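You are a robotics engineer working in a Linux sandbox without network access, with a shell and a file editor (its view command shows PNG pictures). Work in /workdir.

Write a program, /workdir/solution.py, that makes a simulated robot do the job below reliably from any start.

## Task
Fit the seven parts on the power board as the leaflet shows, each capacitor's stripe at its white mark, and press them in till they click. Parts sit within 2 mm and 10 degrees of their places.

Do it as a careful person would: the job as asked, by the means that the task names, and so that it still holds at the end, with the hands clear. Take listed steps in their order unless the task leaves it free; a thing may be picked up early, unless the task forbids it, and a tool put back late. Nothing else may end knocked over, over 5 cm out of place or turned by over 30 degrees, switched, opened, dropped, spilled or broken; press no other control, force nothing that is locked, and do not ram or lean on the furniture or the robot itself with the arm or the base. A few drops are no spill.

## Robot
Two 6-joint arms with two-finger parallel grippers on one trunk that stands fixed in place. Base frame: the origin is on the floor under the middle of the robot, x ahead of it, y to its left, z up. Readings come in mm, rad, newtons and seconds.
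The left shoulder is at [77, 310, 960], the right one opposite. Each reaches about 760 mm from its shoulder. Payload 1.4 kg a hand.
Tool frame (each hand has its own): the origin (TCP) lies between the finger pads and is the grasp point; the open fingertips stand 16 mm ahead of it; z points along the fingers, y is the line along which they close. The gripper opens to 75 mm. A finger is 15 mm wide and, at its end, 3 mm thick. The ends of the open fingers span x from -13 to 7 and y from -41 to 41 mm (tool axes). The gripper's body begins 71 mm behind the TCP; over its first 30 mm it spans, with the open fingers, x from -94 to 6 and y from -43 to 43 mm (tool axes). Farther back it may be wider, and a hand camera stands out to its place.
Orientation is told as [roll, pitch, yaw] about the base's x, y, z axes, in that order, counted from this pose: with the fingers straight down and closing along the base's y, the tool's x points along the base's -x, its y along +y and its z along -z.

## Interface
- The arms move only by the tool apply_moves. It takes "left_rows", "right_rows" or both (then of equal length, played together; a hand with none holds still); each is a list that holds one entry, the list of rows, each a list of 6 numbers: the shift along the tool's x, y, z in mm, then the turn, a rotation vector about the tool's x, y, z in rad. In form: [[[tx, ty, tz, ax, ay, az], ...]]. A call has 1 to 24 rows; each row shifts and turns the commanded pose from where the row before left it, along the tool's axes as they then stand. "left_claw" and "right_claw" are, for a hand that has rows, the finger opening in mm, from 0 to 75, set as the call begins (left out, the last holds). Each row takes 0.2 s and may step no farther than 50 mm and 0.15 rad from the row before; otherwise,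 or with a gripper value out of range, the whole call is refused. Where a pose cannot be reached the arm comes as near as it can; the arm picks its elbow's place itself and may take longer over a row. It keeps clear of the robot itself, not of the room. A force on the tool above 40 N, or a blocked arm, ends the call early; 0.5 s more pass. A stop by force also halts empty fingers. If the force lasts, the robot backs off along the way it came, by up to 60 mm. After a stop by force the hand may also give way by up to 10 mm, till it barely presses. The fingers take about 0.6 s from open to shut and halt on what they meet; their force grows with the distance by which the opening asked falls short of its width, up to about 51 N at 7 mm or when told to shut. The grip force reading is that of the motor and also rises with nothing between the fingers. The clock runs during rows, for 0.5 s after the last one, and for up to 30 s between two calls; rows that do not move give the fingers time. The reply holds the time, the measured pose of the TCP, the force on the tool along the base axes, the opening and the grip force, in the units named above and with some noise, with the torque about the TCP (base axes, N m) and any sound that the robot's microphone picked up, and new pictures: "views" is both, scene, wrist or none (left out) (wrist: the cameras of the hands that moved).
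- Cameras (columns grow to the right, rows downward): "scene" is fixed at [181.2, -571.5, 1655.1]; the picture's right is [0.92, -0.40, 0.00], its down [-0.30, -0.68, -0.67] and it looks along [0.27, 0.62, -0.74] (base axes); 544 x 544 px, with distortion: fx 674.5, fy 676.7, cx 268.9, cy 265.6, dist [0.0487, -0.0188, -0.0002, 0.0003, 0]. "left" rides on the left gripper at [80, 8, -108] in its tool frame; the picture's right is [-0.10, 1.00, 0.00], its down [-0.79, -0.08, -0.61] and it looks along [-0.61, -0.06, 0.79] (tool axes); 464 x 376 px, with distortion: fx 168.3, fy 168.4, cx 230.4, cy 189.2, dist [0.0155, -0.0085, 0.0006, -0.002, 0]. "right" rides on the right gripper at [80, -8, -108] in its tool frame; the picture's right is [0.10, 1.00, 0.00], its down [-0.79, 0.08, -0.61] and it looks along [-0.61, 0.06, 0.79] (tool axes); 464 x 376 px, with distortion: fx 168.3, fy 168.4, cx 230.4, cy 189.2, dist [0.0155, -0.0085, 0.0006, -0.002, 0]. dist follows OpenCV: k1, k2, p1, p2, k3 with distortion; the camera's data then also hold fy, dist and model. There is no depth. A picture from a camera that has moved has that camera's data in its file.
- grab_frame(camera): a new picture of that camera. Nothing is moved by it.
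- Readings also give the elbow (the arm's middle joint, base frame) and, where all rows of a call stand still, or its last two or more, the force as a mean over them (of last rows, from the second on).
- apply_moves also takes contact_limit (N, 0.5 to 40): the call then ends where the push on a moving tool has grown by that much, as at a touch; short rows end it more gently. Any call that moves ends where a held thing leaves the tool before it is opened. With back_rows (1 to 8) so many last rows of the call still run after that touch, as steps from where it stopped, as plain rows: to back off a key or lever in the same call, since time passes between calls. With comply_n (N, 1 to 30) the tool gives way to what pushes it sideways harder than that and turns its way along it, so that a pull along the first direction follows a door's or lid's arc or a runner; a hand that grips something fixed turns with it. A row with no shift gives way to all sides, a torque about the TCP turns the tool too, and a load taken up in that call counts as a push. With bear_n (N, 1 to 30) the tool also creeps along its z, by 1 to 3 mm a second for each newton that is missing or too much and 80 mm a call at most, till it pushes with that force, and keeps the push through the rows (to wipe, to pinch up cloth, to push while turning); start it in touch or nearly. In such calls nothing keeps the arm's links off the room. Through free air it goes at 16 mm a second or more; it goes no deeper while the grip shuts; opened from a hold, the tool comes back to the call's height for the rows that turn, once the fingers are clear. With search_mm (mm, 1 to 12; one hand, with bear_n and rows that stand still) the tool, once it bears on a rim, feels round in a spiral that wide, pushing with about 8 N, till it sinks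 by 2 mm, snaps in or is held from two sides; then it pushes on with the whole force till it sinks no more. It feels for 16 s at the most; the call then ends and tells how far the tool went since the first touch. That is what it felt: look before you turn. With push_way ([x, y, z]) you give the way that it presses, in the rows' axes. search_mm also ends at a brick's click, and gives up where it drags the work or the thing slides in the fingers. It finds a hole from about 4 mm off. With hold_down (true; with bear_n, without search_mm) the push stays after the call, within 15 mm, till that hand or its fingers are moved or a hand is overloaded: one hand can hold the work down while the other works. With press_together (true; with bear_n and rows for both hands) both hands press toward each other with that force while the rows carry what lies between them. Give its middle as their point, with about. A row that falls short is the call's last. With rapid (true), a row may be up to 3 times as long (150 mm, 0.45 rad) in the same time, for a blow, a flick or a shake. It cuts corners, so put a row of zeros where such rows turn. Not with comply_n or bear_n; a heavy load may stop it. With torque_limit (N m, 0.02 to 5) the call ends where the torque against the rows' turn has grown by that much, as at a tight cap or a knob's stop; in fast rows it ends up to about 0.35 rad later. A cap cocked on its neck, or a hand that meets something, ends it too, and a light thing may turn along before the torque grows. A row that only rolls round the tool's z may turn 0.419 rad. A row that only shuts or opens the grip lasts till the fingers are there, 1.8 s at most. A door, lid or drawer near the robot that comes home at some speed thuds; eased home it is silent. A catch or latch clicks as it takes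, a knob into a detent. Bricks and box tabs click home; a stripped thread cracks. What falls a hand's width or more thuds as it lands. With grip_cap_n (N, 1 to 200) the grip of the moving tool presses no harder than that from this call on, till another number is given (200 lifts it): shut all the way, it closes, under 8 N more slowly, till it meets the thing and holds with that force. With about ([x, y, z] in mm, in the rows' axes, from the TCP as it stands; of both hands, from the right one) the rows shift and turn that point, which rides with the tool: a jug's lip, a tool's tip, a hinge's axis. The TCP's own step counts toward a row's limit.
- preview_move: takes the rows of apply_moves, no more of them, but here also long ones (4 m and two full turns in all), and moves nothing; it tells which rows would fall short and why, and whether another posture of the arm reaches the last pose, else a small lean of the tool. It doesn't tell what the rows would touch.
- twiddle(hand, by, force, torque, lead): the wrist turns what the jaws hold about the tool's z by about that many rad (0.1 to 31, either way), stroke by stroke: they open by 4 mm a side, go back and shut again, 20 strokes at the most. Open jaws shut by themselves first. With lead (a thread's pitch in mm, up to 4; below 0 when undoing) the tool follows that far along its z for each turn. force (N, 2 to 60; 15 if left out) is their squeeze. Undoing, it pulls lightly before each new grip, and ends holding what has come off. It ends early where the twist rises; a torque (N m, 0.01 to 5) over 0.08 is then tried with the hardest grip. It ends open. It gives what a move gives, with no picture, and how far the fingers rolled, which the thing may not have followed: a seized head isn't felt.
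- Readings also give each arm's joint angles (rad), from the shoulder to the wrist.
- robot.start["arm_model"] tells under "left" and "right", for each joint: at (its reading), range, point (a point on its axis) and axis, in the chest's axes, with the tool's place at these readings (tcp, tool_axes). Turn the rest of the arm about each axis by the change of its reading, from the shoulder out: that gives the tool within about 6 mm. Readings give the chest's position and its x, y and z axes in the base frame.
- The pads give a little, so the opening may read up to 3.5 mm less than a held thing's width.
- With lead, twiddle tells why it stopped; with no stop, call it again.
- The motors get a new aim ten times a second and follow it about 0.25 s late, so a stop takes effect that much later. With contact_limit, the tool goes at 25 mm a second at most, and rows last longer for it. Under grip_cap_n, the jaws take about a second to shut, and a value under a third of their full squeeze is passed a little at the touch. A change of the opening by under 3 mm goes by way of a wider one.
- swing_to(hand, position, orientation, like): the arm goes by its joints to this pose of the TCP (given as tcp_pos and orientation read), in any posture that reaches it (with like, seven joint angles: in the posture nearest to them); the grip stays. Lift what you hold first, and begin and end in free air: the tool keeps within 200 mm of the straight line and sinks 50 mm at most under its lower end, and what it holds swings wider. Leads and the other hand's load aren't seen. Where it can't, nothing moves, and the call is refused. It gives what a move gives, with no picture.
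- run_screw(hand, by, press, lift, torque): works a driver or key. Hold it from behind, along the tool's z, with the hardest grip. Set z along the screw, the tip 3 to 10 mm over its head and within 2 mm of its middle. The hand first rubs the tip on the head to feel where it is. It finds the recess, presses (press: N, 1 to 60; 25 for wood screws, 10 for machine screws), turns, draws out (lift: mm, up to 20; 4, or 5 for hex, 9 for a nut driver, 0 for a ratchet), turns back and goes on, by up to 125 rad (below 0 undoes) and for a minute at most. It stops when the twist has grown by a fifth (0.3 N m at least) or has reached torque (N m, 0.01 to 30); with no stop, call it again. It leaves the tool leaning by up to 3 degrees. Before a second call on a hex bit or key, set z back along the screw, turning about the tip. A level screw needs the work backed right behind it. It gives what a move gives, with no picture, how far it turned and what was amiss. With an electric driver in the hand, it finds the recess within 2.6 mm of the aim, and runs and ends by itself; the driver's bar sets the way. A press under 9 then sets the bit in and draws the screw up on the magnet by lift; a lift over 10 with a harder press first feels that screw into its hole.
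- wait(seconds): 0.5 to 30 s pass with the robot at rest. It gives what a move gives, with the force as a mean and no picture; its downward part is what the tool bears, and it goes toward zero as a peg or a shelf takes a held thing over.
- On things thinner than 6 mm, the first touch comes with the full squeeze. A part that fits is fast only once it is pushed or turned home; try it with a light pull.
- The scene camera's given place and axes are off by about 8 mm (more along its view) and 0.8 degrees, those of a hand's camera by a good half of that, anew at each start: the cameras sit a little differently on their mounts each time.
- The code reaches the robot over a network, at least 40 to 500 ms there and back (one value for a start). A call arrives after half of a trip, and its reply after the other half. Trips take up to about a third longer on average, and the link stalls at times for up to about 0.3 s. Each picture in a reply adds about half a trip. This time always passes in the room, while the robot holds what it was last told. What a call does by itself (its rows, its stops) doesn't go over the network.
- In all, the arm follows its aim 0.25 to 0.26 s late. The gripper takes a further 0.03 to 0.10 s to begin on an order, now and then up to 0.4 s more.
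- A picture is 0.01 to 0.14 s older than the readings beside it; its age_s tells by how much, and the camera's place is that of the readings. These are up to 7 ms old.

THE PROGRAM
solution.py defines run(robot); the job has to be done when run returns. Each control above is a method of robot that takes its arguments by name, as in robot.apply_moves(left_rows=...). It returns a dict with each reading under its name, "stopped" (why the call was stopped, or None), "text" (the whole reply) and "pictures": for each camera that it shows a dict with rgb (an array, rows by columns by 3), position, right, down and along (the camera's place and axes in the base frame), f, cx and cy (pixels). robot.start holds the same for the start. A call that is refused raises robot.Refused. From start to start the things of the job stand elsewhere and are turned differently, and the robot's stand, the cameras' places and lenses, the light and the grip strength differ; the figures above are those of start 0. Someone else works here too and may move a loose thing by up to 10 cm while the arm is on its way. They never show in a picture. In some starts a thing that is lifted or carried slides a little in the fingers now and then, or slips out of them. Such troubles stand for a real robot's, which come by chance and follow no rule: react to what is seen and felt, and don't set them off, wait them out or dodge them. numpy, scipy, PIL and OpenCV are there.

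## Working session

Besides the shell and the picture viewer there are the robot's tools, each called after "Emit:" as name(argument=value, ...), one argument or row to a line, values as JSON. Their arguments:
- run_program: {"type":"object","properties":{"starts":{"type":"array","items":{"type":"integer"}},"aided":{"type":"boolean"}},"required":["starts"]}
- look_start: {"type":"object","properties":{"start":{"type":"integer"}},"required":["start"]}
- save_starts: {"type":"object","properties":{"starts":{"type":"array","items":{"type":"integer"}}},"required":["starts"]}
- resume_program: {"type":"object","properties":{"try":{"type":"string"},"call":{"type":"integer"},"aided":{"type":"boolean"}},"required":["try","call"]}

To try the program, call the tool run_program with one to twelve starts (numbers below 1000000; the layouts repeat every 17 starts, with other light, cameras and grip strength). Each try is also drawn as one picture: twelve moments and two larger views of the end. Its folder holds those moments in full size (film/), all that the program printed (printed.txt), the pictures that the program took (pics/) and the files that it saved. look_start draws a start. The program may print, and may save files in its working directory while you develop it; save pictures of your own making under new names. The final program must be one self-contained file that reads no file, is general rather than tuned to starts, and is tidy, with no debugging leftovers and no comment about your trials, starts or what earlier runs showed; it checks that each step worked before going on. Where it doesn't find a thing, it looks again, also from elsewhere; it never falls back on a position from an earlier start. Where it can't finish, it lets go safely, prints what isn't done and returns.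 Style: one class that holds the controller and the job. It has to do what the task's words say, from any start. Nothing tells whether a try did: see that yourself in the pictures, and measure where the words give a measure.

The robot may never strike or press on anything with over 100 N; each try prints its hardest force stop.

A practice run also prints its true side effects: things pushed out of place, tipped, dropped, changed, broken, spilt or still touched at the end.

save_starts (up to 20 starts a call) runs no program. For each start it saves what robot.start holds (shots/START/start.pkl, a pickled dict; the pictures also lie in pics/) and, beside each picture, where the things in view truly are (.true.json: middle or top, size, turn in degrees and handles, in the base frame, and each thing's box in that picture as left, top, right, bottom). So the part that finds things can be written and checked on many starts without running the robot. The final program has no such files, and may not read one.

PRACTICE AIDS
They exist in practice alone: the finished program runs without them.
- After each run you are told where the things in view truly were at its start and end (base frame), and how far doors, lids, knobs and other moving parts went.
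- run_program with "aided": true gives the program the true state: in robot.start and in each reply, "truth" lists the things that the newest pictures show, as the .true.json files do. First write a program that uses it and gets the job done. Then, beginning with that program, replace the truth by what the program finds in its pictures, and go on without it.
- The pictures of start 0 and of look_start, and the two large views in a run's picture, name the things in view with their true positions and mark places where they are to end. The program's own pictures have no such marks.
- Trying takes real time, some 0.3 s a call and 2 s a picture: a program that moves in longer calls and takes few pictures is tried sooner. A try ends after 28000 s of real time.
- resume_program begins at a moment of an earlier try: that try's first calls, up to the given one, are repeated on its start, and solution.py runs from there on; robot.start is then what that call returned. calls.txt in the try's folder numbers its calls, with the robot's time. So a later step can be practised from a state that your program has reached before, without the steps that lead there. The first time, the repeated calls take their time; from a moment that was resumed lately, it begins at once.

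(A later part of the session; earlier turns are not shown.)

```bash
cd /workdir; cat src/45_map* src/50_rig*
```

```text
# ---------------------------------------------------------------- maps of the table

HOLDER, BLOCKS, UNSEEN = ("holder", "tabs"), ("left block", "right block"), ("on the table", "on the board")
BACKDROPS = HOLDER + ("leaflet",)
# Where the hands never go: to the conveyor behind the table, the upright at its far right and the trays at its far left.
SURROUNDINGS = dict(conveyor=fixture(shift(1065, 0, 1000), (300, 1200, 700)),
                    upright=fixture(shift(1010, -730, 1000), (300, 410, 700)),
                    trays=fixture(shift(800, 860, TABLE_Z), (300, 400, 90)))
MAP_STEP = 2.0
MAP_X, MAP_Y = np.arange(170, 860, MAP_STEP), np.arange(-520, 520, MAP_STEP)
HOLDER_X, HOLDER_Y = np.arange(-82.0, 83), np.arange(-57.0, 58)


def ramp(values, low, high):
    return np.clip((values - low) / (high - low), 0, 1)


def white_of(rgb, usual):
    """The pixel values that white would have, judged by the pink of the blocks; usual if they aren't in view."""
    small = cv2.resize(rgb, None, fx=0.5, fy=0.5, interpolation=cv2.INTER_AREA)
    r, g, b = np.log(small + 4.0).transpose(2, 0, 1)
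    pink = ((r + b) / 2 - g > 0.12) & (abs(r - b - 0.15) < 0.5) & (g > 4.1)
    pixels = small[cv2.erode(pink.astype(np.uint8), np.ones((3, 3))) > 0].astype(float)
    if len(pixels) < 40:
        return usual
    return np.median(pixels[pixels[:, 1] >= np.median(pixels[:, 1])], 0) / MATERIALS["pink"][0]


def smoothed(view):
    return blur(balanced(view), 0.6)


def hues(rgb):
    """Brightness, green over red and blue over green of each pixel of a balanced picture."""
    r, g, b = np.log(np.maximum(rgb, 0) + 0.02).transpose(2, 0, 1)
    return rgb.mean(2), g - r, b - g


def teal_share(view):
    light, green, blue = hues(smoothed(view))
    return (ramp(green, 0.1, 0.2) * ramp(blue, -0.2, -0.1) * ramp(blue - 0.15 * green, 0.34, 0.24)
            * ramp(light, 0.05, 0.1))


def pink_share(view):
    light, green, blue = hues(smoothed(view))
    return ramp(green, -0.12, -0.2) * ramp(blue, -0.08, 0.0) * ramp(blue, 0.45, 0.35) * ramp(light, 0.12, 0.2)


def bare_share(rgb, at_block_side, ceiling):
    """Tells bare table and blocks from parts, which mirror them in duller and darker colours.

    ceiling is the brightest colour that the camera can tell; if the blocks reach it, all that is as bright is bare."""
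    light, green, blue = hues(rgb)
    table = ramp(green - np.interp(light, (0.2, 0.42), (0.48, 0.07)), -0.06, 0.06) * ramp(abs(blue - 0.14), 0.14, 0.08)
    top = ramp(abs(green + 0.34), 0.1, 0.06) * ramp(abs(blue - 0.13), 0.09, 0.06) * ramp(light, 0.2, 0.27)
    side = ramp(green, -0.09, -0.15) * ramp(abs(blue - 0.16), 0.13, 0.09) * ramp(light, 0.07, 0.11)
    glaring = ramp((rgb / ceiling).max(2), 0.9, 0.96) * ramp(rgb[..., 2] / ceiling[2], 0.6, 0.7) * (ceiling[0] < 0.8)
    return np.max([table, np.where(at_block_side, side, top), glaring], 0)


def board_share(view):
    _, green, blue = hues(smoothed(view))
    return ramp(green, 0.05, 0.15) * ramp(blue, -0.1, -0.2)


def paper_share(view):
    light, green, blue = hues(smoothed(view))
    return ramp(light, 0.36, 0.48) * ramp(abs(green), 0.2, 0.12) * ramp(abs(blue), 0.25, 0.15)


def mean_seen(maps):
    return (np.nansum(maps, 0) / np.maximum(np.isfinite(maps).sum(0), 1)).astype(np.float32)


def best_box(evidence, length, width, yaws, rims=(10, 10, 10)):
    """The rectangle of a map that holds the most evidence against that on its rims (front, back, ends).

    Gives its contrast and its pose, whose y runs along its length."""
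    def mean_over(image, along, across, offset=0.0):
        size = round(along / MAP_STEP / 2) * 2 + 1, round(across / MAP_STEP / 2) * 2 + 1
        total = cv2.boxFilter(image, -1, size[::-1], normalize=False, borderType=cv2.BORDER_CONSTANT)
        return np.roll(total, -round(offset / MAP_STEP), 1), size[0] * size[1]

    front, back, ends = rims
    middle, best = np.array([len(MAP_X) - 1, len(MAP_Y) - 1]) / 2, (-1.0, None)
    for yaw in yaws:
        spin = rot_z(yaw)[:2, :2]
        warp = np.c_[spin, middle - spin @ (middle + (100, 0))]
        turned = cv2.warpAffine(evidence, warp, (len(MAP_X) + 200, len(MAP_Y)), flags=cv2.INTER_LINEAR | cv2.WARP_INVERSE_MAP)
        inner, cells = mean_over(turned, length, width)
        outer, more = mean_over(turned, length + 2 * ends, width + front + back, (back - front) / 2)
        score = inner / cells - (outer - inner) / (more - cells)
        row, column = np.unravel_index(score.argmax(), score.shape)
        if score.max() > best[0]:
            x, y = warp @ (column, row, 1) * MAP_STEP + (MAP_X[0], MAP_Y[0])
            best = (score.max(), pose(rot_z(yaw), (x, y, TABLE_Z)))
    return best


def map_points(height=TABLE_Z):
    x, y = np.meshgrid(MAP_X, MAP_Y)
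    return np.dstack([x, y, np.full(x.shape, height)])


def peaks(taken, count):
    """The cells of a map in which the most is taken up, some way apart."""
    ground, cells = map_points(), []
    while len(cells) < count and taken.max() > 0.25:
        cells.append(np.unravel_index(taken.argmax(), taken.shape))
        taken = taken * (norm(ground - ground[cells[-1]], axis=2) > 22)
    return cells


class Mishap(Exception):
    """A step that didn't work."""


class Moved(Mishap):
    """A part isn't where it was seen."""


class BoardFitter:
    """The arms' controller and the job."""

    def __init__(self, robot):
        self.robot = robot
        self.reply = robot.start
        self.lens = {name: make_lens(picture) for name, picture in robot.start["pictures"].items()}
        self.command = {hand: self.read_pose(hand) for hand in SIDE}
        self.mount = {hand: inv(self.command[hand]) @ camera_pose(robot.start["pictures"][hand]) for hand in SIDE}
        self.joints = {hand: self.read_joints(hand) for hand in SIDE}
        self.slack = {hand: np.zeros(6) for hand in SIDE}
        self.unknowns = {hand: USUAL.copy() for hand in SIDE}
        self.claw = {hand: 75.0 for hand in SIDE}
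        self.trail = {hand: [] for hand in SIDE}
        self.board = None
        self.sightings = []
        self.heard = []
        self.prepare_job()

    # ------------------------------------------------------------ readings

    def read_pose(self, hand):
        rotation = Rotation.from_euler("xyz", self.reply[hand + "_orientation"]).as_matrix()
        return pose(rotation @ DOWN, self.reply[hand + "_tcp_pos"])

    def read_joints(self, hand):
        q, side = np.delete(self.reply[hand + "_joint angles"], 2), SIDE[hand]
        q = np.array([-side * q[0], q[1], q[2], q[3], side * (q[4] - math.pi / 2), side * q[5]])
        finer = inverse(hand, self.read_pose(hand), -0.2)
        return finer if finer is not None and abs(finer - q).max() < 0.01 else q

    def force(self, hand):
        return np.array(self.reply[hand + "_ft_force"])

    def opening(self, hand):
        return self.reply[hand + "_grip_width"]

    def tool(self, hand):
        """Where the tool truly is."""
        return true_pose(hand, self.unknowns[hand], self.joints[hand], self.slack[hand])

    def joints_for(self, hand, target, margin=0.02):
        """The motor angles that truly bring the tool to target; None if it is out of reach."""
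        q = inverse(hand, inv(base_error(hand, self.unknowns[hand])) @ target, -0.1)
        if q is None:
            return None
        q = q - joint_error(hand, self.unknowns[hand], q, self.slack[hand])
        return q if leeway(q) >= margin else None

    def rough_joints(self, hand, targets):
        return solve(hand, inv(base_error(hand, self.unknowns[hand])) @ targets) - self.unknowns[hand][:6]

    def absorb(self, reply, ways=()):
        """Takes in a reply, and follows the play in the joints along the ways that they were told to go."""
        self.reply = reply
        self.heard += re.findall("snap|click|pop", " ".join(re.findall("heard.*", reply["text"].lower())))
        if "heard" in reply["text"]: self.log("~~", re.findall("heard.*", reply["text"]))  #DBG
        for hand in SIDE:
            motor, passed = self.joints[hand], []
            for q in dict(ways).get(hand, [])[:-1]:
                motor = np.clip(motor, q - DEAD_BAND, q + DEAD_BAND)
                passed.append(motor)
            for q in passed + [self.read_joints(hand)]:
                self.slack[hand] = np.clip(self.slack[hand] + (q - self.joints[hand]) / PLAY, -1, 1)
                self.joints[hand] = q

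    # ------------------------------------------------------------ motion

    def drive(self, ways, rest=1, claws=(), views=None, **options):
        """Sends the hands through lists of commanded joint angles. Tells whether they went all the way."""
        self.claw.update(claws)
        length = max(len(way) for way in ways.values()) + rest
        frames = {}
        for hand, way in ways.items():
            frames[hand] = [self.command[hand]]
            for q in way:
                frames[hand] += line(frames[hand][-1], forward(hand, q), 49.0, 0.149)
            length = max(length, len(frames[hand]) - 1 + rest)
        for way in frames.values():
            way += [way[-1]] * (length + 1 - len(way))
        for first in range(0, length, 24):
            order, told = dict(options), {}
            for hand, way in frames.items():
                part = way[first:first + 25]
                order[hand + "_rows"] = [[twist_of(inv(a) @ b).tolist() for a, b in zip(part, part[1:])]]
                order[hand + "_claw"] = float(self.claw[hand])
                told[hand] = [q for q in (inverse(hand, frame, -0.2) for frame in part[1:]) if q is not None]
            if views and first + 24 >= length:
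                order["views"] = views
            reply = self.robot.apply_moves(**order)
            self.absorb(reply, () if reply["stopped"] else told)
            for hand, way in frames.items():
                part = way[first:first + 25]
                self.command[hand] = self.stopped_at(hand, part) if reply["stopped"] else part[-1]
            short = "out of reach" in reply["text"]
            if short or reply["stopped"]: self.log("!! drive", extra(self))  #DBG
            if short:
                for hand in frames:
                    self.let_rest(hand)
            self.check_loads()
            if short or reply["stopped"]:
                return False
        return True

    def check_loads(self):
        for hand, held in self.held.items():
            if held and self.opening(hand) < held.width - 6:
                self.held[hand], held.part.last_seen = None, self.tool(hand)[:3, 3]
                raise Mishap(f"the {held.part.kind.name} slipped out of the {hand} hand")

    def let_rest(self, hand):
        """Makes the measured pose the commanded one, so that the arm stops pressing."""
        self.command[hand] = self.read_pose(hand)
        try:
            self.absorb(self.robot.swing_to(hand=hand, position=self.reply[hand + "_tcp_pos"],
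                                            orientation=self.reply[hand + "_orientation"],
                                            like=self.reply[hand + "_joint angles"]))
        except self.robot.Refused as refusal:
            print(f"The {hand} arm can't be eased: {refusal}")

    def stopped_at(self, hand, frames):
        """The commanded pose after a stop: on the way of the rows, as far along as the tool got."""
        if "is now the measured one" in self.reply["text"]:
            return self.read_pose(hand)
        way = frames[:1] + [step for a, b in zip(frames, frames[1:]) for step in line(a, b, 0.5, 0.005)]
        reached = inv(self.read_pose(hand))
        return min(way, key=lambda frame: norm(twist_of(reached @ frame) * (1, 1, 1, 50, 50, 50)))

    def against_friction(self, hand, way, lead=0.0):
        """Commands for a way of motor angles: each joint is led by as much as its friction holds it back."""
        commands, last = [], self.joints[hand]
        for q in way:
            commands.append(np.clip(q + DEAD_BAND * np.clip((q - last) / 0.002, -1, 1) + lead, LOWEST, HIGHEST))
            last = q
        return commands

    def joints_near(self, hand, frame):
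        """Motor angles for a tool pose, or for one a little nearer to the shoulder if it is too far."""
        inward = unit((ROOT[hand] - frame[:3, 3]) * (1, 1, 0))
        for back in range(0, 60, 2):
            q = self.joints_for(hand, pose(None, back * inward) @ frame, -0.1)
            if q is not None and q[2] > 0.45:
                return np.clip(q, LOWEST + 0.01, HIGHEST - 0.01)
        raise Mishap(f"the {hand} hand can't reach its aim")

    def straight(self, hand, target, step=9.0, **options):
        """Takes the tool straight to target, or as near to it as the arm reaches."""
        way = [self.joints_near(hand, frame) for frame in line(self.tool(hand), target, step, 0.1)]
        if not self.drive({hand: self.against_friction(hand, way)}, **options):
            raise Mishap(f"the {hand} hand was stopped")

    def lift(self, hand, **options):
        self.straight(hand, shift(z=HOVER) @ self.tool(hand), **options)

    def withdraw(self, hand, **options):
        self.straight(hand, self.tool(hand) @ shift(z=-STAND_OFF), **options)

    def approach(self, hand, target, back, lead=0.0, tries=3):
        """Brings the tool to target from the place that lies by back from it. Gives the lead that this takes.

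        The joints stick and slip alike each time, so a miss is made up for by backing off and coming again."""
        for _ in range(tries):
            start, end = (self.joints_near(hand, frame) for frame in (pose(None, back) @ target, target))
            way = joint_line(hand, self.joints[hand], start, 12.0, 0.1) + list(np.linspace(start, end, 4)[1:])
            if not self.drive({hand: self.against_friction(hand, way, lead)}):
                raise Mishap(f"the {hand} hand was stopped")
            miss = end - self.joints[hand]
            self.log("  approach", hand, deg6(twist_of(inv(target) @ self.tool(hand))), np.rint(miss * 1e3), self.force(hand))  #DBG
            lead = lead + np.clip(miss, -0.01, 0.01)
            if norm(self.tool(hand)[:3, 3] - target[:3, 3]) < 1.2:
                break
        return lead

    def pushing(self, hand, q, point, force):
        """The command with which the arm, standing at q, presses with this force at a point."""
        return q + jacobian(hand, q, point)[:3].T @ force / STIFFNESS

    def set_claw(self, hand, width, rest=3, **options):
        self.drive({hand: []}, rest, {hand: width}, **options)

    # ------------------------------------------------------------ pictures and calibration

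    def view(self, hand, picture):
        rgb = picture["rgb"]
        self.white[hand] = white_of(rgb, self.white[hand])
        return Record(hand=hand, rgb=rgb, lens=self.lens[hand], q=self.joints[hand], slack=self.slack[hand],
                      opening=self.opening(hand), on_board=None, white=self.white[hand], offset=np.zeros(3),
                      other=inv(self.tool(hand)) @ self.tool(OTHER[hand]), other_opening=self.opening(OTHER[hand]))

    def look(self, hand):
        picture = self.reply.get("pictures", {}).pop(hand, None)
        if picture is None:
            picture = self.robot.grab_frame(camera=hand)["pictures"][hand]
        return self.view(hand, picture)

    def eye(self, hand):
        """The camera's true pose on the tool."""
        return self.mount[hand] @ twist(self.unknowns[hand][24:])

    def camera(self, view):
        """The camera's pose as the calibrated arm tells it."""
        return true_pose(view.hand, self.unknowns[view.hand], view.q, view.slack) @ self.eye(view.hand)

    def sight_board(self, view, search=0, hidden=None):
        """Matches the board's print in a view and keeps the result for calibration."""
        red = view.rgb[:, :, 0].astype(np.float32) / 255
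        dark = (view.rgb[:, :, 1] < max(75, 0.26 * view.white[1])).astype(np.uint8)
        dark = cv2.dilate(cv2.morphologyEx(dark, cv2.MORPH_OPEN, np.ones((5, 5))), np.ones((7, 7))) > 0
        camera = inv(self.board) @ self.camera(view)
        if search:
            spans = np.arange(-(search // 15), search // 15 + 1)
            camera = search_print(view.lens, camera, red, search, spans * 3 * DEG, np.clip(spans[::2], -1, 1) * 10)
        found = align_print(view.lens, camera, red, dark if hidden is None else dark | hidden,
                            (4, 2, 1.2, 0.7) if search else (2.5, 1.2, 0.7))
        self.log("sight", view.hand, found and (found[2], twist_of(inv(self.camera(view)) @ self.board @ found[0])))  #DBG
        if found is None or found[2] < 0.6:
            return False
        view.on_board = found[0]
        self.sightings.append(Record(hand=view.hand, q=view.q, slack=view.slack, on_board=found[0], spread=found[1]))
        self.calibrate()
        return True

    def calibrate(self):
        """Fits both arms' unknowns and the board's place to all sightings of the board and the fingers."""
        for _ in range(2):
            normal, pull = np.diag(np.r_[1e-4, 1e-4, 1.0, 1 / SPREAD ** 2, 1 / SPREAD ** 2]), np.zeros(63)
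            slot = {"left": np.s_[3:33], "right": np.s_[33:]}
            for hand in SIDE:
                pull[slot[hand]] = (USUAL - self.unknowns[hand]) / SPREAD ** 2
            for seen in self.sightings:
                hand, camera = seen.hand, self.camera(seen)
                local = np.kron(np.eye(2), camera[:3, :3].T)

                def about(centre):
                    return local @ np.block([[np.eye(3), skew(centre - camera[:3, 3])], [np.zeros((3, 3)), np.eye(3)]])

                by_joint = local @ jacobian(hand, seen.q, camera[:3, 3])
                slopes = np.zeros((6, 63))
                slopes[:, :3] = -about(self.board[:3, 3])[:, (0, 1, 5)]
                slopes[:, slot[hand]] = np.c_[by_joint, by_joint * gravity_torque(hand, seen.q),
                                              by_joint * seen.slack, about(ROOT[hand]), np.eye(6)]
                noise = by_joint * (7e-4, 4e-4, 6e-4, 1e-3, 1e-3, 1e-3)
                weight = inv(seen.spread + noise @ noise.T + np.diag([0.02] * 3 + [1e-7] * 3))
                miss = twist_of(inv(camera) @ self.board @ seen.on_board)
                if len(self.sightings) > 8:
                    weight /= max(1.0, miss @ weight @ miss / 30)
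                normal += slopes.T @ weight @ slopes
                pull += slopes.T @ weight @ miss
            step = np.linalg.solve(normal, pull)
            self.board = pose(rot_z(step[2]) @ self.board[:3, :3], self.board[:3, 3] + (step[0], step[1], 0))
            for hand in SIDE:
                self.unknowns[hand] = self.unknowns[hand] + step[slot[hand]]
```

```bash
cd /workdir; cat src/65_survey*
```

```text
    # ------------------------------------------------------------ the survey of the table

    def own_hand(self, view, rays, grow=2.5, turned=np.eye(4)):
        """Depth at which rays of a view meet its own hand."""
        eye = self.eye(view.hand) @ turned
        palm = slab("black", (-100, FLAT_X + grow), (-70, 70), (-100, PALM_Z + grow))
        return np.minimum(finger_depth(rays, eye, view.opening, grow), cast([palm], rays, eye)[0])

    def shows_fixtures(self, camera, rays, names):
        """Tells for a camera's rays whether they meet one of these fixtures."""
        hit = np.zeros(rays.shape[:2], bool)
        for box in (self.fixtures[name] for name in names if name in self.fixtures):
            solid = slab("black", *np.c_[-box.half - 1.5, box.half + 1.5])
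            hit |= cast([solid], rays, box.back @ camera)[1] >= 0
        return hit

    def shows_block_sides(self, camera, rays):
        """Tells for a camera's rays whether they meet a block's side or come close to that."""
        hit = np.zeros(rays.shape[:2], bool)
        for box in (self.fixtures[name] for name in BLOCKS if name in self.fixtures):
            outer, top = (slab("pink", *np.c_[-box.half, box.half] + grow)
                          for grow in ((-2, 2), ((2, -2), (2, -2), (15.9, 0))))
            hit |= (cast([outer], rays, box.back @ camera)[1] >= 0) & (cast([top], rays, box.back @ camera)[1] < 0)
        return hit

    def hidden_in(self, view, fixtures=(), loads=()):
        """The pixels of a view that show its own hand, these fixtures or these parts (each a kind and its pose)."""
        rays, camera = view.lens.rays[::2, ::2], self.camera(view)
        hidden = (self.own_hand(view, rays) < np.inf) | self.shows_fixtures(camera, rays, fixtures)
        for kind, frame in loads:
            hidden |= cast(grown(kind, 2.0), rays, inv(frame) @ camera)[1] >= 0
        return cv2.resize(hidden.astype(np.uint8), view.lens.size, interpolation=cv2.INTER_NEAREST) > 0

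    def seated(self):
        return [(part.kind, part.pose) for part in self.parts if part.seated]

    def bare_table(self, view):
        share = bare_share(smoothed(view), self.shows_block_sides(self.camera(view), view.lens.rays), 255 / view.white)
        return cv2.morphologyEx(np.float32(share), cv2.MORPH_CLOSE, np.ones((3, 3)))

    def map_holder(self, views):
        """Keeps a picture of the empty board in its holder."""
        maps = [from_above(view.lens, view.on_board, np.dstack([balanced(view), ~self.hidden_in(view)]), HOLDER_X, HOLDER_Y, 0)
                for view in views if view.on_board is not None]
        maps = np.ma.masked_array(maps, np.repeat(np.array(maps)[..., 3:] < 0.99, 4, -1))
        self.empty_holder = np.float32(np.ma.median(maps, 0).filled(0.2)[..., :3] @ OPPONENT.T)

    def holder_ground(self, image, camera, rays):
        """What an image would show of the empty board and holder, in the light that it shows them in."""
        u, v, _ = on_plane(rays, inv(self.board) @ camera)
        ground = cv2.remap(self.empty_holder, u - HOLDER_X[0].item(), v - HOLDER_Y[0].item(), cv2.INTER_LINEAR,
                           borderMode=cv2.BORDER_REPLICATE)
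        return np.float32(ground + spread_over(image - ground, misfit(image - ground) < 0.7, 4))

    def odd_on_holder(self, view):
        image, camera = smoothed(view) @ OPPONENT.T, self.camera(view)
        odd = ramp(misfit(image - self.holder_ground(image, camera, view.lens.rays)), 0.3, 1.0)
        return np.where(self.hidden_in(view, (), self.seated()), 0.3, odd * self.shows_fixtures(camera, view.lens.rays, HOLDER))

    def over_holder(self, points, margin=0.0):
        box = self.fixtures["holder"]
        return box_distance(carry(box.back, points)[..., :2], box.half[:2]) < margin

    def table_maps(self, views, share, heights, hidden_by=()):
        """For each height and view, a map of what share tells for the view's pixels; nan where it isn't seen."""
        maps = []
        for view in views:
            image = np.dstack([share(view), ~self.hidden_in(view, hidden_by)]).astype(np.float32)
            seen = [from_above(view.lens, self.camera(view), image, MAP_X, MAP_Y, height) for height in heights]
            maps.append([np.where(level[..., 1] > 0.99, level[..., 0], np.nan).astype(np.float16) for level in seen])
        return np.array(maps).swapaxes(0, 1)

    def camera_at(self, hand, place, yaw, pitch, roll=0.0):
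        """Motor angles that bring the camera to a place, with the tool turned by these degrees."""
        rotation = tool_pose(place, yaw * DEG, pitch * DEG, roll * DEG)[:3, :3]
        return self.joints_for(hand, pose(rotation, place - rotation @ self.eye(hand)[:3, 3]))

    def look_from(self, hand, q, views):
        self.travel(hand, q, views="wrist")
        views.append(self.look(hand))

    def find_board(self):
        """Looks for the board with both hands, from several places if need be. Gives the views that show it."""
        for back, aside, yaw in ((280, 140, 15), (250, 200, 40), (250, 230, -10)):
            ways = {hand: joint_line(hand, self.joints[hand], self.camera_at(hand, (back, aside * side, 1040), -yaw * side, 18))
                    for hand, side in SIDE.items()}
            self.drive({hand: self.against_friction(hand, way) for hand, way in ways.items()}, 2, views="wrist")
            views = [self.look(hand) for hand in SIDE]
            for view in views:
                green = mean_seen(self.table_maps([view], board_share, [BOARD_Z])[0]) * (MAP_X < 660) * (abs(MAP_Y) < 260)[:, None]
                for _ in range(3 if not self.sightings else 1):
                    if not self.sightings:
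                        spot = best_box(green.astype(np.float32), 130, 85, [0.0])[1][:3, 3]
                        self.board = pose(rot_z(-90 * DEG), (spot[0], spot[1], BOARD_Z))
                        green[norm(map_points() - spot, axis=2) < 70] = 0
                    if self.sight_board(view, 30 if not self.sightings else 60):
                        break
            if self.sightings:
                return views
        raise Mishap("the board isn't to be seen")

    def find_leaflet(self, views):
        """Marks the room that the leaflet takes up: it leans back from the edge where its paper meets the table."""
        paper, teal = (mean_seen(self.table_maps(views, share, [TABLE_Z], HOLDER)[0]) for share in (paper_share, teal_share))
        evidence = (paper - np.minimum(4 * teal, 1)) * (MAP_X > self.board[0, 3])
        score, edge = best_box(evidence, 420, 16, np.arange(-30, 31, 1.5) * DEG, (24, 0, 16))
        self.log("leaflet", score, edge[:3, 3], turn_of(edge)[2] / DEG)  #DBG
        if score > 0.4:
            self.fixtures["leaflet"] = fixture(edge @ shift(-10) @ pose(rot_y(23 * DEG)) @ shift(80, 0, 150), (80, 214, 155))

    def calibrate_arms(self, views):
        """Shows the board to each hand in postures that differ as much as they can."""
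        for hand in SIDE:
            self.park(OTHER[hand])
            aims = [aimed_camera(self.board[:3, 3], *way) for way in itertools.product(
                (150, 210), (30, 45, 60), range(-100, 101, 20), (22, 32), [0], (-35, 0, 35))]
            options = [(q, aim) for aim in aims for q in [self.joints_to_see(hand, aim, 0.12)] if q is not None]
            tried = [self.joints[hand]]
            while options and len(tried) < 14:
                known = sum(seen.hand == hand for seen in self.sightings)
                if known >= 9:
                    break
                if known < 2:
                    options.sort(key=lambda option: -norm(option[0] - tried[-1]))
                else:
                    options.sort(key=lambda option: norm((option[0] - tried) * (2, 1, 1, 1, 1, 1), axis=1).min()
                                 - 0.35 * abs(option[0] - tried[-1]).max())
                q = self.joints_to_see(hand, options.pop()[1])
                if q is not None and self.gap(hand, q) > (25 if known < 4 else 12) and self.route(hand, q):
                    tried.append(q)
                    if self.attempt(self.look_from, hand, q, views):
                        self.sight_board(views[-1], 30 if known < 4 else 15)
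                        self.mark_holder()
            if sum(seen.hand == hand for seen in self.sightings) < 4:
                raise Mishap(f"the {hand} hand's camera doesn't make out the board")

    def mark_holder(self):
        self.fixtures["holder"] = fixture(self.board @ shift(z=-15), (84, 59, 15))
        self.fixtures["tabs"] = fixture(self.board @ shift(z=-27), (108, 13, 3))

    def find_block(self, hand, views):
        """Marks the parts block on a hand's side of the board."""
        pink, teal = (mean_seen(self.table_maps(views, share, [BLOCK_Z], HOLDER)[0]) for share in (pink_share, teal_share))
        evidence = np.minimum(2 * pink, 1) - np.minimum(3 * teal, 1)
        evidence[(MAP_Y - self.board[1, 3]) * SIDE[hand] < -10] = 0
        yaw = turn_of(best_box(evidence, 200, 56, np.arange(-180, 0, 8) * DEG)[1])[2]
        score, frame = best_box(evidence, 200, 56, yaw + np.arange(-5, 6) * DEG, (6, 6, 6))
        self.log("block", hand, score, frame[:3, 3], turn_of(frame)[2] / DEG)  #DBG
        self.fixtures.pop(hand + " block", None)
        if score > 0.5:
            self.fixtures[hand + " block"] = fixture(frame @ shift(z=8), (28, 100, 8))

    def find_spots(self, views):
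        """Places where something lies that isn't known yet, the likeliest first."""
        ground = map_points()
        away = {name: box_distance(carry(box.back, ground)[..., :2], box.half[:2]) for name, box in self.fixtures.items()}
        off_block = np.min([away[name] for name in BLOCKS if name in away] + [np.full(ground.shape[:2], 300.0)], 0)
        weights = np.array([norm(ground - self.camera(view)[:3, 3], axis=2) ** -4 for view in views], np.float32)
        levels = []
        for maps in self.table_maps(views, self.bare_table, [TABLE_Z + 6, BLOCK_Z + 5], BACKDROPS):
            seen = np.isfinite(maps) * weights
            taken = 1 - np.nansum(maps * seen, 0) / (seen.sum(0) + 1e-30)
            levels.append(np.where(seen.sum(0) > 1.15 * seen.max(0), taken, np.nan))
        taken = np.fmax(np.where(off_block > 0, levels[0], np.nan), levels[1])
        open_table = np.pad((taken < 0.3).astype(np.uint8), 30)
        open_table = cv2.morphologyEx(open_table, cv2.MORPH_CLOSE, np.ones((41, 41)))[30:-30, 30:-30]
        self.open_table |= open_table > 0
        taken = ramp(np.nan_to_num(taken), 0.5, 0.9) * cv2.erode(open_table, np.ones((7, 7)), borderValue=0)
        taken *= np.min([away[name] for name in SURROUNDINGS], 0) > 10
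        for part in self.parts:
            if part.pose is not None:
                middle = carry(part.pose, part.kind.middle)
                taken[part_distance(part.kind, carry(inv(part.pose), map_points(middle[2]))) < 6] = 0
        taken = blur(taken.astype(np.float32), 2.2) * np.interp(off_block, (70, 200), (1, 0.6))
        self.taken = taken  #DBG
        return [np.r_[ground[cell][:2], BLOCK_Z + 8 if off_block[cell] < 5 else TABLE_Z + 12] for cell in peaks(taken, 12)]

    def spots_on_holder(self, views):
        """Places on the board and its holder that look otherwise than they did at first, the likeliest first."""
        ground = map_points(BOARD_Z + 8)
        odd = mean_seen(self.table_maps(views, self.odd_on_holder, [BOARD_Z + 8])[0]) * self.over_holder(ground)
        for kind, frame in self.seated():
            odd[part_distance(kind, carry(inv(frame), ground)) < 3] = 0
        self.odd = odd  #DBG
        return [ground[cell] for cell in peaks(blur(odd, 2.2), 4)]

    def survey(self):
        views = [self.view(hand, self.robot.start["pictures"][hand]) for hand in SIDE]
        first = self.find_board()
        self.mark_holder()
        self.find_leaflet([view for view in first if view.on_board is not None])
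        views += first
        with self.keeping_high():
            self.calibrate_arms(views)
        self.find_leaflet(views)
        self.map_holder(views)

    @contextlib.contextmanager
    def keeping_high(self):
        """Keeps the hands above any part that isn't found yet."""
        self.fixtures.update(zip(UNSEEN, (fixture(shift(480, 0, TABLE_Z), (330, 650, 42)), fixture(self.board, (84, 59, 30)))))
        try:
            yield
        finally:
            for name in UNSEEN:
                del self.fixtures[name]

    def table_shot(self, view, centre, radius, step, skip=None):
        """A shot of a place on the table or on the holder, with what would be seen there if it were bare as its ground."""
        shot, on_holder = make_shot(view, pose(None, view.offset) @ self.camera(view), centre, radius, step), self.over_holder(centre)
        shot.usable &= self.own_hand(view, shot.rays, turned=shot.turned) == np.inf
        backdrop = self.shows_fixtures(shot.camera, shot.rays, BACKDROPS)
        holder = self.shows_fixtures(shot.camera, shot.rays, ["holder"] * bool(on_holder))
        shot.usable &= holder | ~backdrop
        for part in self.parts_near(centre, skip):
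            shot.cover = np.minimum(shot.cover, cast(grown(part.kind, 1.5), shot.rays, inv(part.pose) @ shot.camera)[0])
        bare = bare_share(blur(shot.rgb, 0.6), self.shows_block_sides(shot.camera, shot.rays), shot.ceiling) > 0.5
        bare = cv2.distanceTransform(bare.astype(np.uint8), cv2.DIST_L2, 3) > 1.9 / shot.step
        bare = cv2.dilate(bare.astype(np.uint8), np.ones((3, 3))) > 0
        shot.ground = ground_of(shot, bare & shot.usable & ~backdrop & (shot.cover == np.inf))
        if on_holder:
            shot.ground[holder] = self.holder_ground(shot.image, shot.camera, shot.rays)[holder]
        return shot

    def in_plain_sight(self, place, eye):
        """Tells whether the fixtures and the known parts leave a place to be seen from the point eye."""
        way = unit(eye - place)
        before = place + way * np.arange(12, 90, 4)[:, None]
        behind = place - way * np.linspace(0, (place[2] - TABLE_Z) / max(way[2], 0.2), 5)[:, None]
        backdrops = ["leaflet"] if self.over_holder(place) else BACKDROPS
        gaps = [box_distance(carry(box.back, np.vstack([before, behind]) if name in backdrops else before), box.half) - 3
                for name, box in self.fixtures.items() if name not in UNSEEN]
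        gaps += [part_distance(part.kind, carry(inv(part.pose), before)) for part in self.parts_near(place)
                 if norm(carry(part.pose, part.kind.middle) - place) > 12]
        return np.hstack(gaps).min() > 0

    def views_of(self, place, views, count):
        """The views that show a place best, from different sides, each with its direction and distance."""
        options = []
        for view in views:
            camera = self.camera(view)
            if in_picture(view.lens, project(view.lens, camera, place), 15).all():
                local = (place - camera[:3, 3]) @ camera[:3, :3]
                if self.own_hand(view, np.float32(local[:2] / local[2]).reshape(1, 1, 2), 9)[0, 0] == np.inf:
                    distance = norm(local) * (1 if self.in_plain_sight(place, camera[:3, 3]) else 2.5)
                    options.append((view, unit(camera[:3, 3] - place), distance))
        chosen = []
        while options and len(chosen) < count:
            options.sort(key=lambda option: -option[2] * (1 + 1.5 * max([option[1] @ way for _, way, _ in chosen] + [0]) ** 4))
            chosen.append(options.pop())
        return chosen

    def polish(self, fits, views, step, tilt, drop, skip=None):
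        """Refines guesses at what lies in one place, all on the same shots."""
        middles = np.array([carry(fit.pose, fit.kind.middle) for fit in fits])
        centre = middles.mean(0)
        radius = max(norm(middle - centre) + fit.kind.radius for middle, fit in zip(middles, fits)) + 2
        shots = [self.table_shot(view, centre, radius, step, skip) for view in views]
        self.shots = shots  #DBG
        return [refine(fit.kind, fit.pose, shots, lying_prior(fit.kind, tilt, drop), (0.8, 0, 0, 0)) for fit in fits]

    def fit_kinds(self, place, views, kinds, reach, thorough):
        """Fits parts of these kinds to what lies within reach of a place. Gives the fits, the best first."""
        floors = np.array((BOARD_Z - PIN_LENGTH, BOARD_Z, BOARD_Z + 7) if self.over_holder(place)
                          else (TABLE_Z, BLOCK_Z - PIN_LENGTH, BLOCK_Z))
        shots = [self.table_shot(view, place, reach + 26, SCAN_STEP) for view in views]
        guesses = [guess for kind in kinds if views for guess in lying_guesses(kind, shots, place, reach, floors, thorough)]
        if not guesses:
            return []
        if not thorough:
            guesses = distinct(guesses, 10)
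            guesses = [guess for guess in guesses if guess.cost < 0.4 * guesses[0].cost]
        fits = distinct(self.polish(guesses, views, 1.3, 0.15, 3), 3)
        twins = [Record(kind=fits[0].kind, pose=fits[0].pose @ twin) for twin in fits[0].kind.twins]
        fits = distinct(fits + self.polish(twins, views, 1.3, 0.15, 3), 5)
        return distinct([fit for fit in self.polish(fits, views, 0.65, 0.03, 1.2)
                         if floors[0] - 8 < carry(fit.pose, fit.kind.points)[:, 2].min() < floors[2] + 8], 5)

    def in_line_with(self, fit, view):
        """A copy of a view whose camera is shifted so that it agrees with a fit."""
        view = Record(**vars(view))
        for reach in (7, 2):
            shot = self.table_shot(view, carry(fit.pose, fit.kind.middle), fit.kind.radius + reach + 3, 1.0)
            shot.slip = 2.5
            view.offset = view.offset - lined_up(fit.kind, fit.pose, shot, reach)
        return view

    def identify(self, place, views, kinds):
        """Finds what lies near a place. Gives the fits, the best first, and the views that they are made to.

        Far from the board the cameras' places are less well known: a poor fit serves to line the views up for a better one."""
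        views = [view for view, _, _ in self.views_of(place, views, 4)]
        fits = self.fit_kinds(place, views, kinds, 12.0, False)
        if fits and 0.2 < fits[0].miss < 0.7 and fits[0].cost < -0.3 * fits[0].area:
            lined = [self.in_line_with(fits[0], view) for view in views]
            kinds = {fit.kind.name: fit.kind for fit in fits if fit.cost < 0.7 * fits[0].cost}.values()
            better = self.fit_kinds(carry(fits[0].pose, fits[0].kind.middle), lined, kinds, 6.0, True)
            self.log("  again", [(fit.kind.name, int(fit.cost), round(fit.miss, 2)) for fit in fits[:1] + better[:1]], np.round([view.offset for view in lined]).tolist())  #DBG
            if better and better[0].cost < fits[0].cost:
                return better, lined
        return fits, views

    def name_spots(self, places, views, least_gains):
        """Finds out which of the missing parts the views show at these places, the plainest cases first."""
        spots = [Record(place=place, tried_with=0) for place in places]
        for least, spot in itertools.product(least_gains, spots):
            missing = self.missing()
            if not missing or any(part_distance(part.kind, carry(inv(part.pose), spot.place)) < 7
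                                  for part in self.parts_near(spot.place)):
                continue
            if spot.tried_with != len(missing):
                spot.tried_with = len(missing)
                spot.fits, spot.views = self.identify(spot.place, views, {part.kind.name: part.kind for part in missing}.values())
                self.log("spot", spot.place, [(fit.kind.name, int(fit.cost), round(fit.miss, 2), int(fit.area)) for fit in spot.fits])  #DBG
            if spot.fits and spot.fits[0].miss < 0.45 and spot.fits[0].cost < -least * spot.fits[0].area:
                part = next(part for part in missing if part.kind is spot.fits[0].kind)
                part.pose, part.views = weigh(part, spot.fits).pose, spot.views
                part.fits, part.shots = spot.fits, self.shots  #DBG
                self.log("NAMED", part.kind.name, self.versus(part.kind, part.pose), [int(way.cost) for way in part.ways])  #DBG

    def missing(self):
        return [part for part in self.parts if part.pose is None and not self.holder(part)]

    def holder(self, part):
        return next((hand for hand, held in self.held.items() if held and held.part is part), None)

    def hand_for(self, place):
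        return "left" if place[1] > self.board[1, 3] / 2 else "right"

    def look_at(self, hand, places, views, distances=(100, 120, 145, 170), spread=80 * DEG):
        """Takes pictures till each place is seen from within these distances and from sides that far apart."""
        for place in places:
            for _ in range(3):
                sides = [unit(way[:2]) for _, way, distance in self.views_of(place, views, 6) if distance < distances[-1] + 10]
                if any(a @ b < math.cos(spread) for a in sides for b in sides):
                    break

                def cost(eye, whim=self.chance.normal(0, 0.2, 3)):
                    return (norm(eye - place) / 70 + max([abs(unit((eye - place)[:2]) @ side + 0.5) for side in sides] + [0])
                            + 2 * (not self.in_plain_sight(place, eye)) + whim @ unit(eye - place))

                q = self.viewpoint(hand, place, cost, distances, (40, 52, 64))
                if q is None or any(view.hand == hand and abs(view.q - q).max() < 0.1 for view in views):
                    break
                self.attempt(self.look_from, hand, q, views)

    def look_at_spots(self, hand, views, count=3):
        spots = [place for place in (self.find_spots(views) if views else ()) if self.hand_for(place) == hand]
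        if spots:
            self.park(OTHER[hand])
        self.look_at(hand, sorted(spots[:count], key=lambda place: place[0]), views)

    def look_over(self, hand, views):
        """Looks at a hand's side of the table: from above for the block, then closely at what lies there."""
        self.park(OTHER[hand])
        first = len(views)
        self.look_at(hand, [np.array([450, self.board[1, 3] + 210 * SIDE[hand], BLOCK_Z])], views, (240, 290), 50 * DEG)
        if len(views) > first:
            self.find_block(hand, views[first:])
            self.look_at_spots(hand, views, 6)
            self.find_block(hand, views[first:])

    def look_around(self, hand, views):
        """Looks closely at all of a hand's side of the table."""
        self.park(OTHER[hand])
        places = [(330, 90), (330, 290), (450, 330), (580, 290), (580, 90), (450, 180)]
        self.look_at(hand, [np.array([x, self.board[1, 3] / 2 + y * SIDE[hand], BLOCK_Z]) for x, y in places],
                     views, (150, 200), 50 * DEG)
        self.look_at_spots(hand, views, 5)

    def find_parts(self, hands):
        """Looks ever more widely for the parts that are missing, first on these hands' sides."""
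        views = []
        with self.keeping_high():
            for look, gains in ((self.look_over, (0.9, 0.5)), (self.look_at_spots, (0.9, 0.5)), (self.look_around, (0.9, 0.5, 0.1))):
                known = len(views)
                for hand in hands if self.missing() else ():
                    look(hand, views)
                if len(views) > known:
                    self.name_spots(self.find_spots(views), views, gains)

    def search_near(self, hand, place):
        """Looks for the missing parts on the table near a place."""
        views = []
        self.park(OTHER[hand])
        with self.keeping_high():
            self.look_at(hand, [place], views)
            self.look_at_spots(hand, views, 1)
        if views:
            self.name_spots([place, *self.find_spots(views)], views, (0.9, 0.5))

    def search_holder(self, hand, place):
        """Looks for the missing parts on the board and its holder, and then on the table round these."""
        views, middle = [], self.board[:3, 3] + 8 * UP
        with self.keeping_high():
            for looking in (hand, OTHER[hand]):
                self.park(OTHER[looking])
                own = []
                self.look_at(looking, [middle + (0, 25 * SIDE[looking], 0)], own, (120, 145, 170), 50 * DEG)
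                views += own
            spots = self.spots_on_holder(views) if views else []
            for spot in spots[:1]:
                self.look_at(self.hand_for(spot), [spot], views, (100, 120))
        if views:
            self.name_spots(spots + [np.r_[place[:2], middle[2]]] * bool(self.over_holder(place)), views, (0.9, 0.5))
        for spot in self.find_spots(views)[:2] if views else ():
            if self.missing():
                self.search_near(self.hand_for(spot), spot)

    def find_again(self, part):
        """Looks for a part that isn't in its place: where it was seen last, then on that side, then everywhere."""
        place, part.last_seen = part.last_seen, None
        if place is None:
            part.searches += 1
            self.forget(list(SIDE))
            place = self.board[:3, 3]
        hand = self.hand_for(place)
        if part.pose is None and not self.over_holder(place):
            self.search_near(hand, np.r_[place[:2], np.clip(place[2], TABLE_Z + 12, BLOCK_Z + 8)])
        if part.pose is None and self.over_holder(place, 90):
            self.search_holder(hand, place)
        if part.pose is None and not part.searches:
            self.find_parts([hand])
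        if part.pose is None:
            raise Mishap(f"the {part.kind.name} isn't to be seen")

    def forget(self, hands):
        """Forgets the loose parts on these hands' sides, where something has been moved, and finds them anew."""
        for part in self.parts:
            if part.pose is not None and not part.seated and self.hand_for(part.pose[:3, 3]) in hands:
                part.pose = None
        self.find_parts(hands)
```

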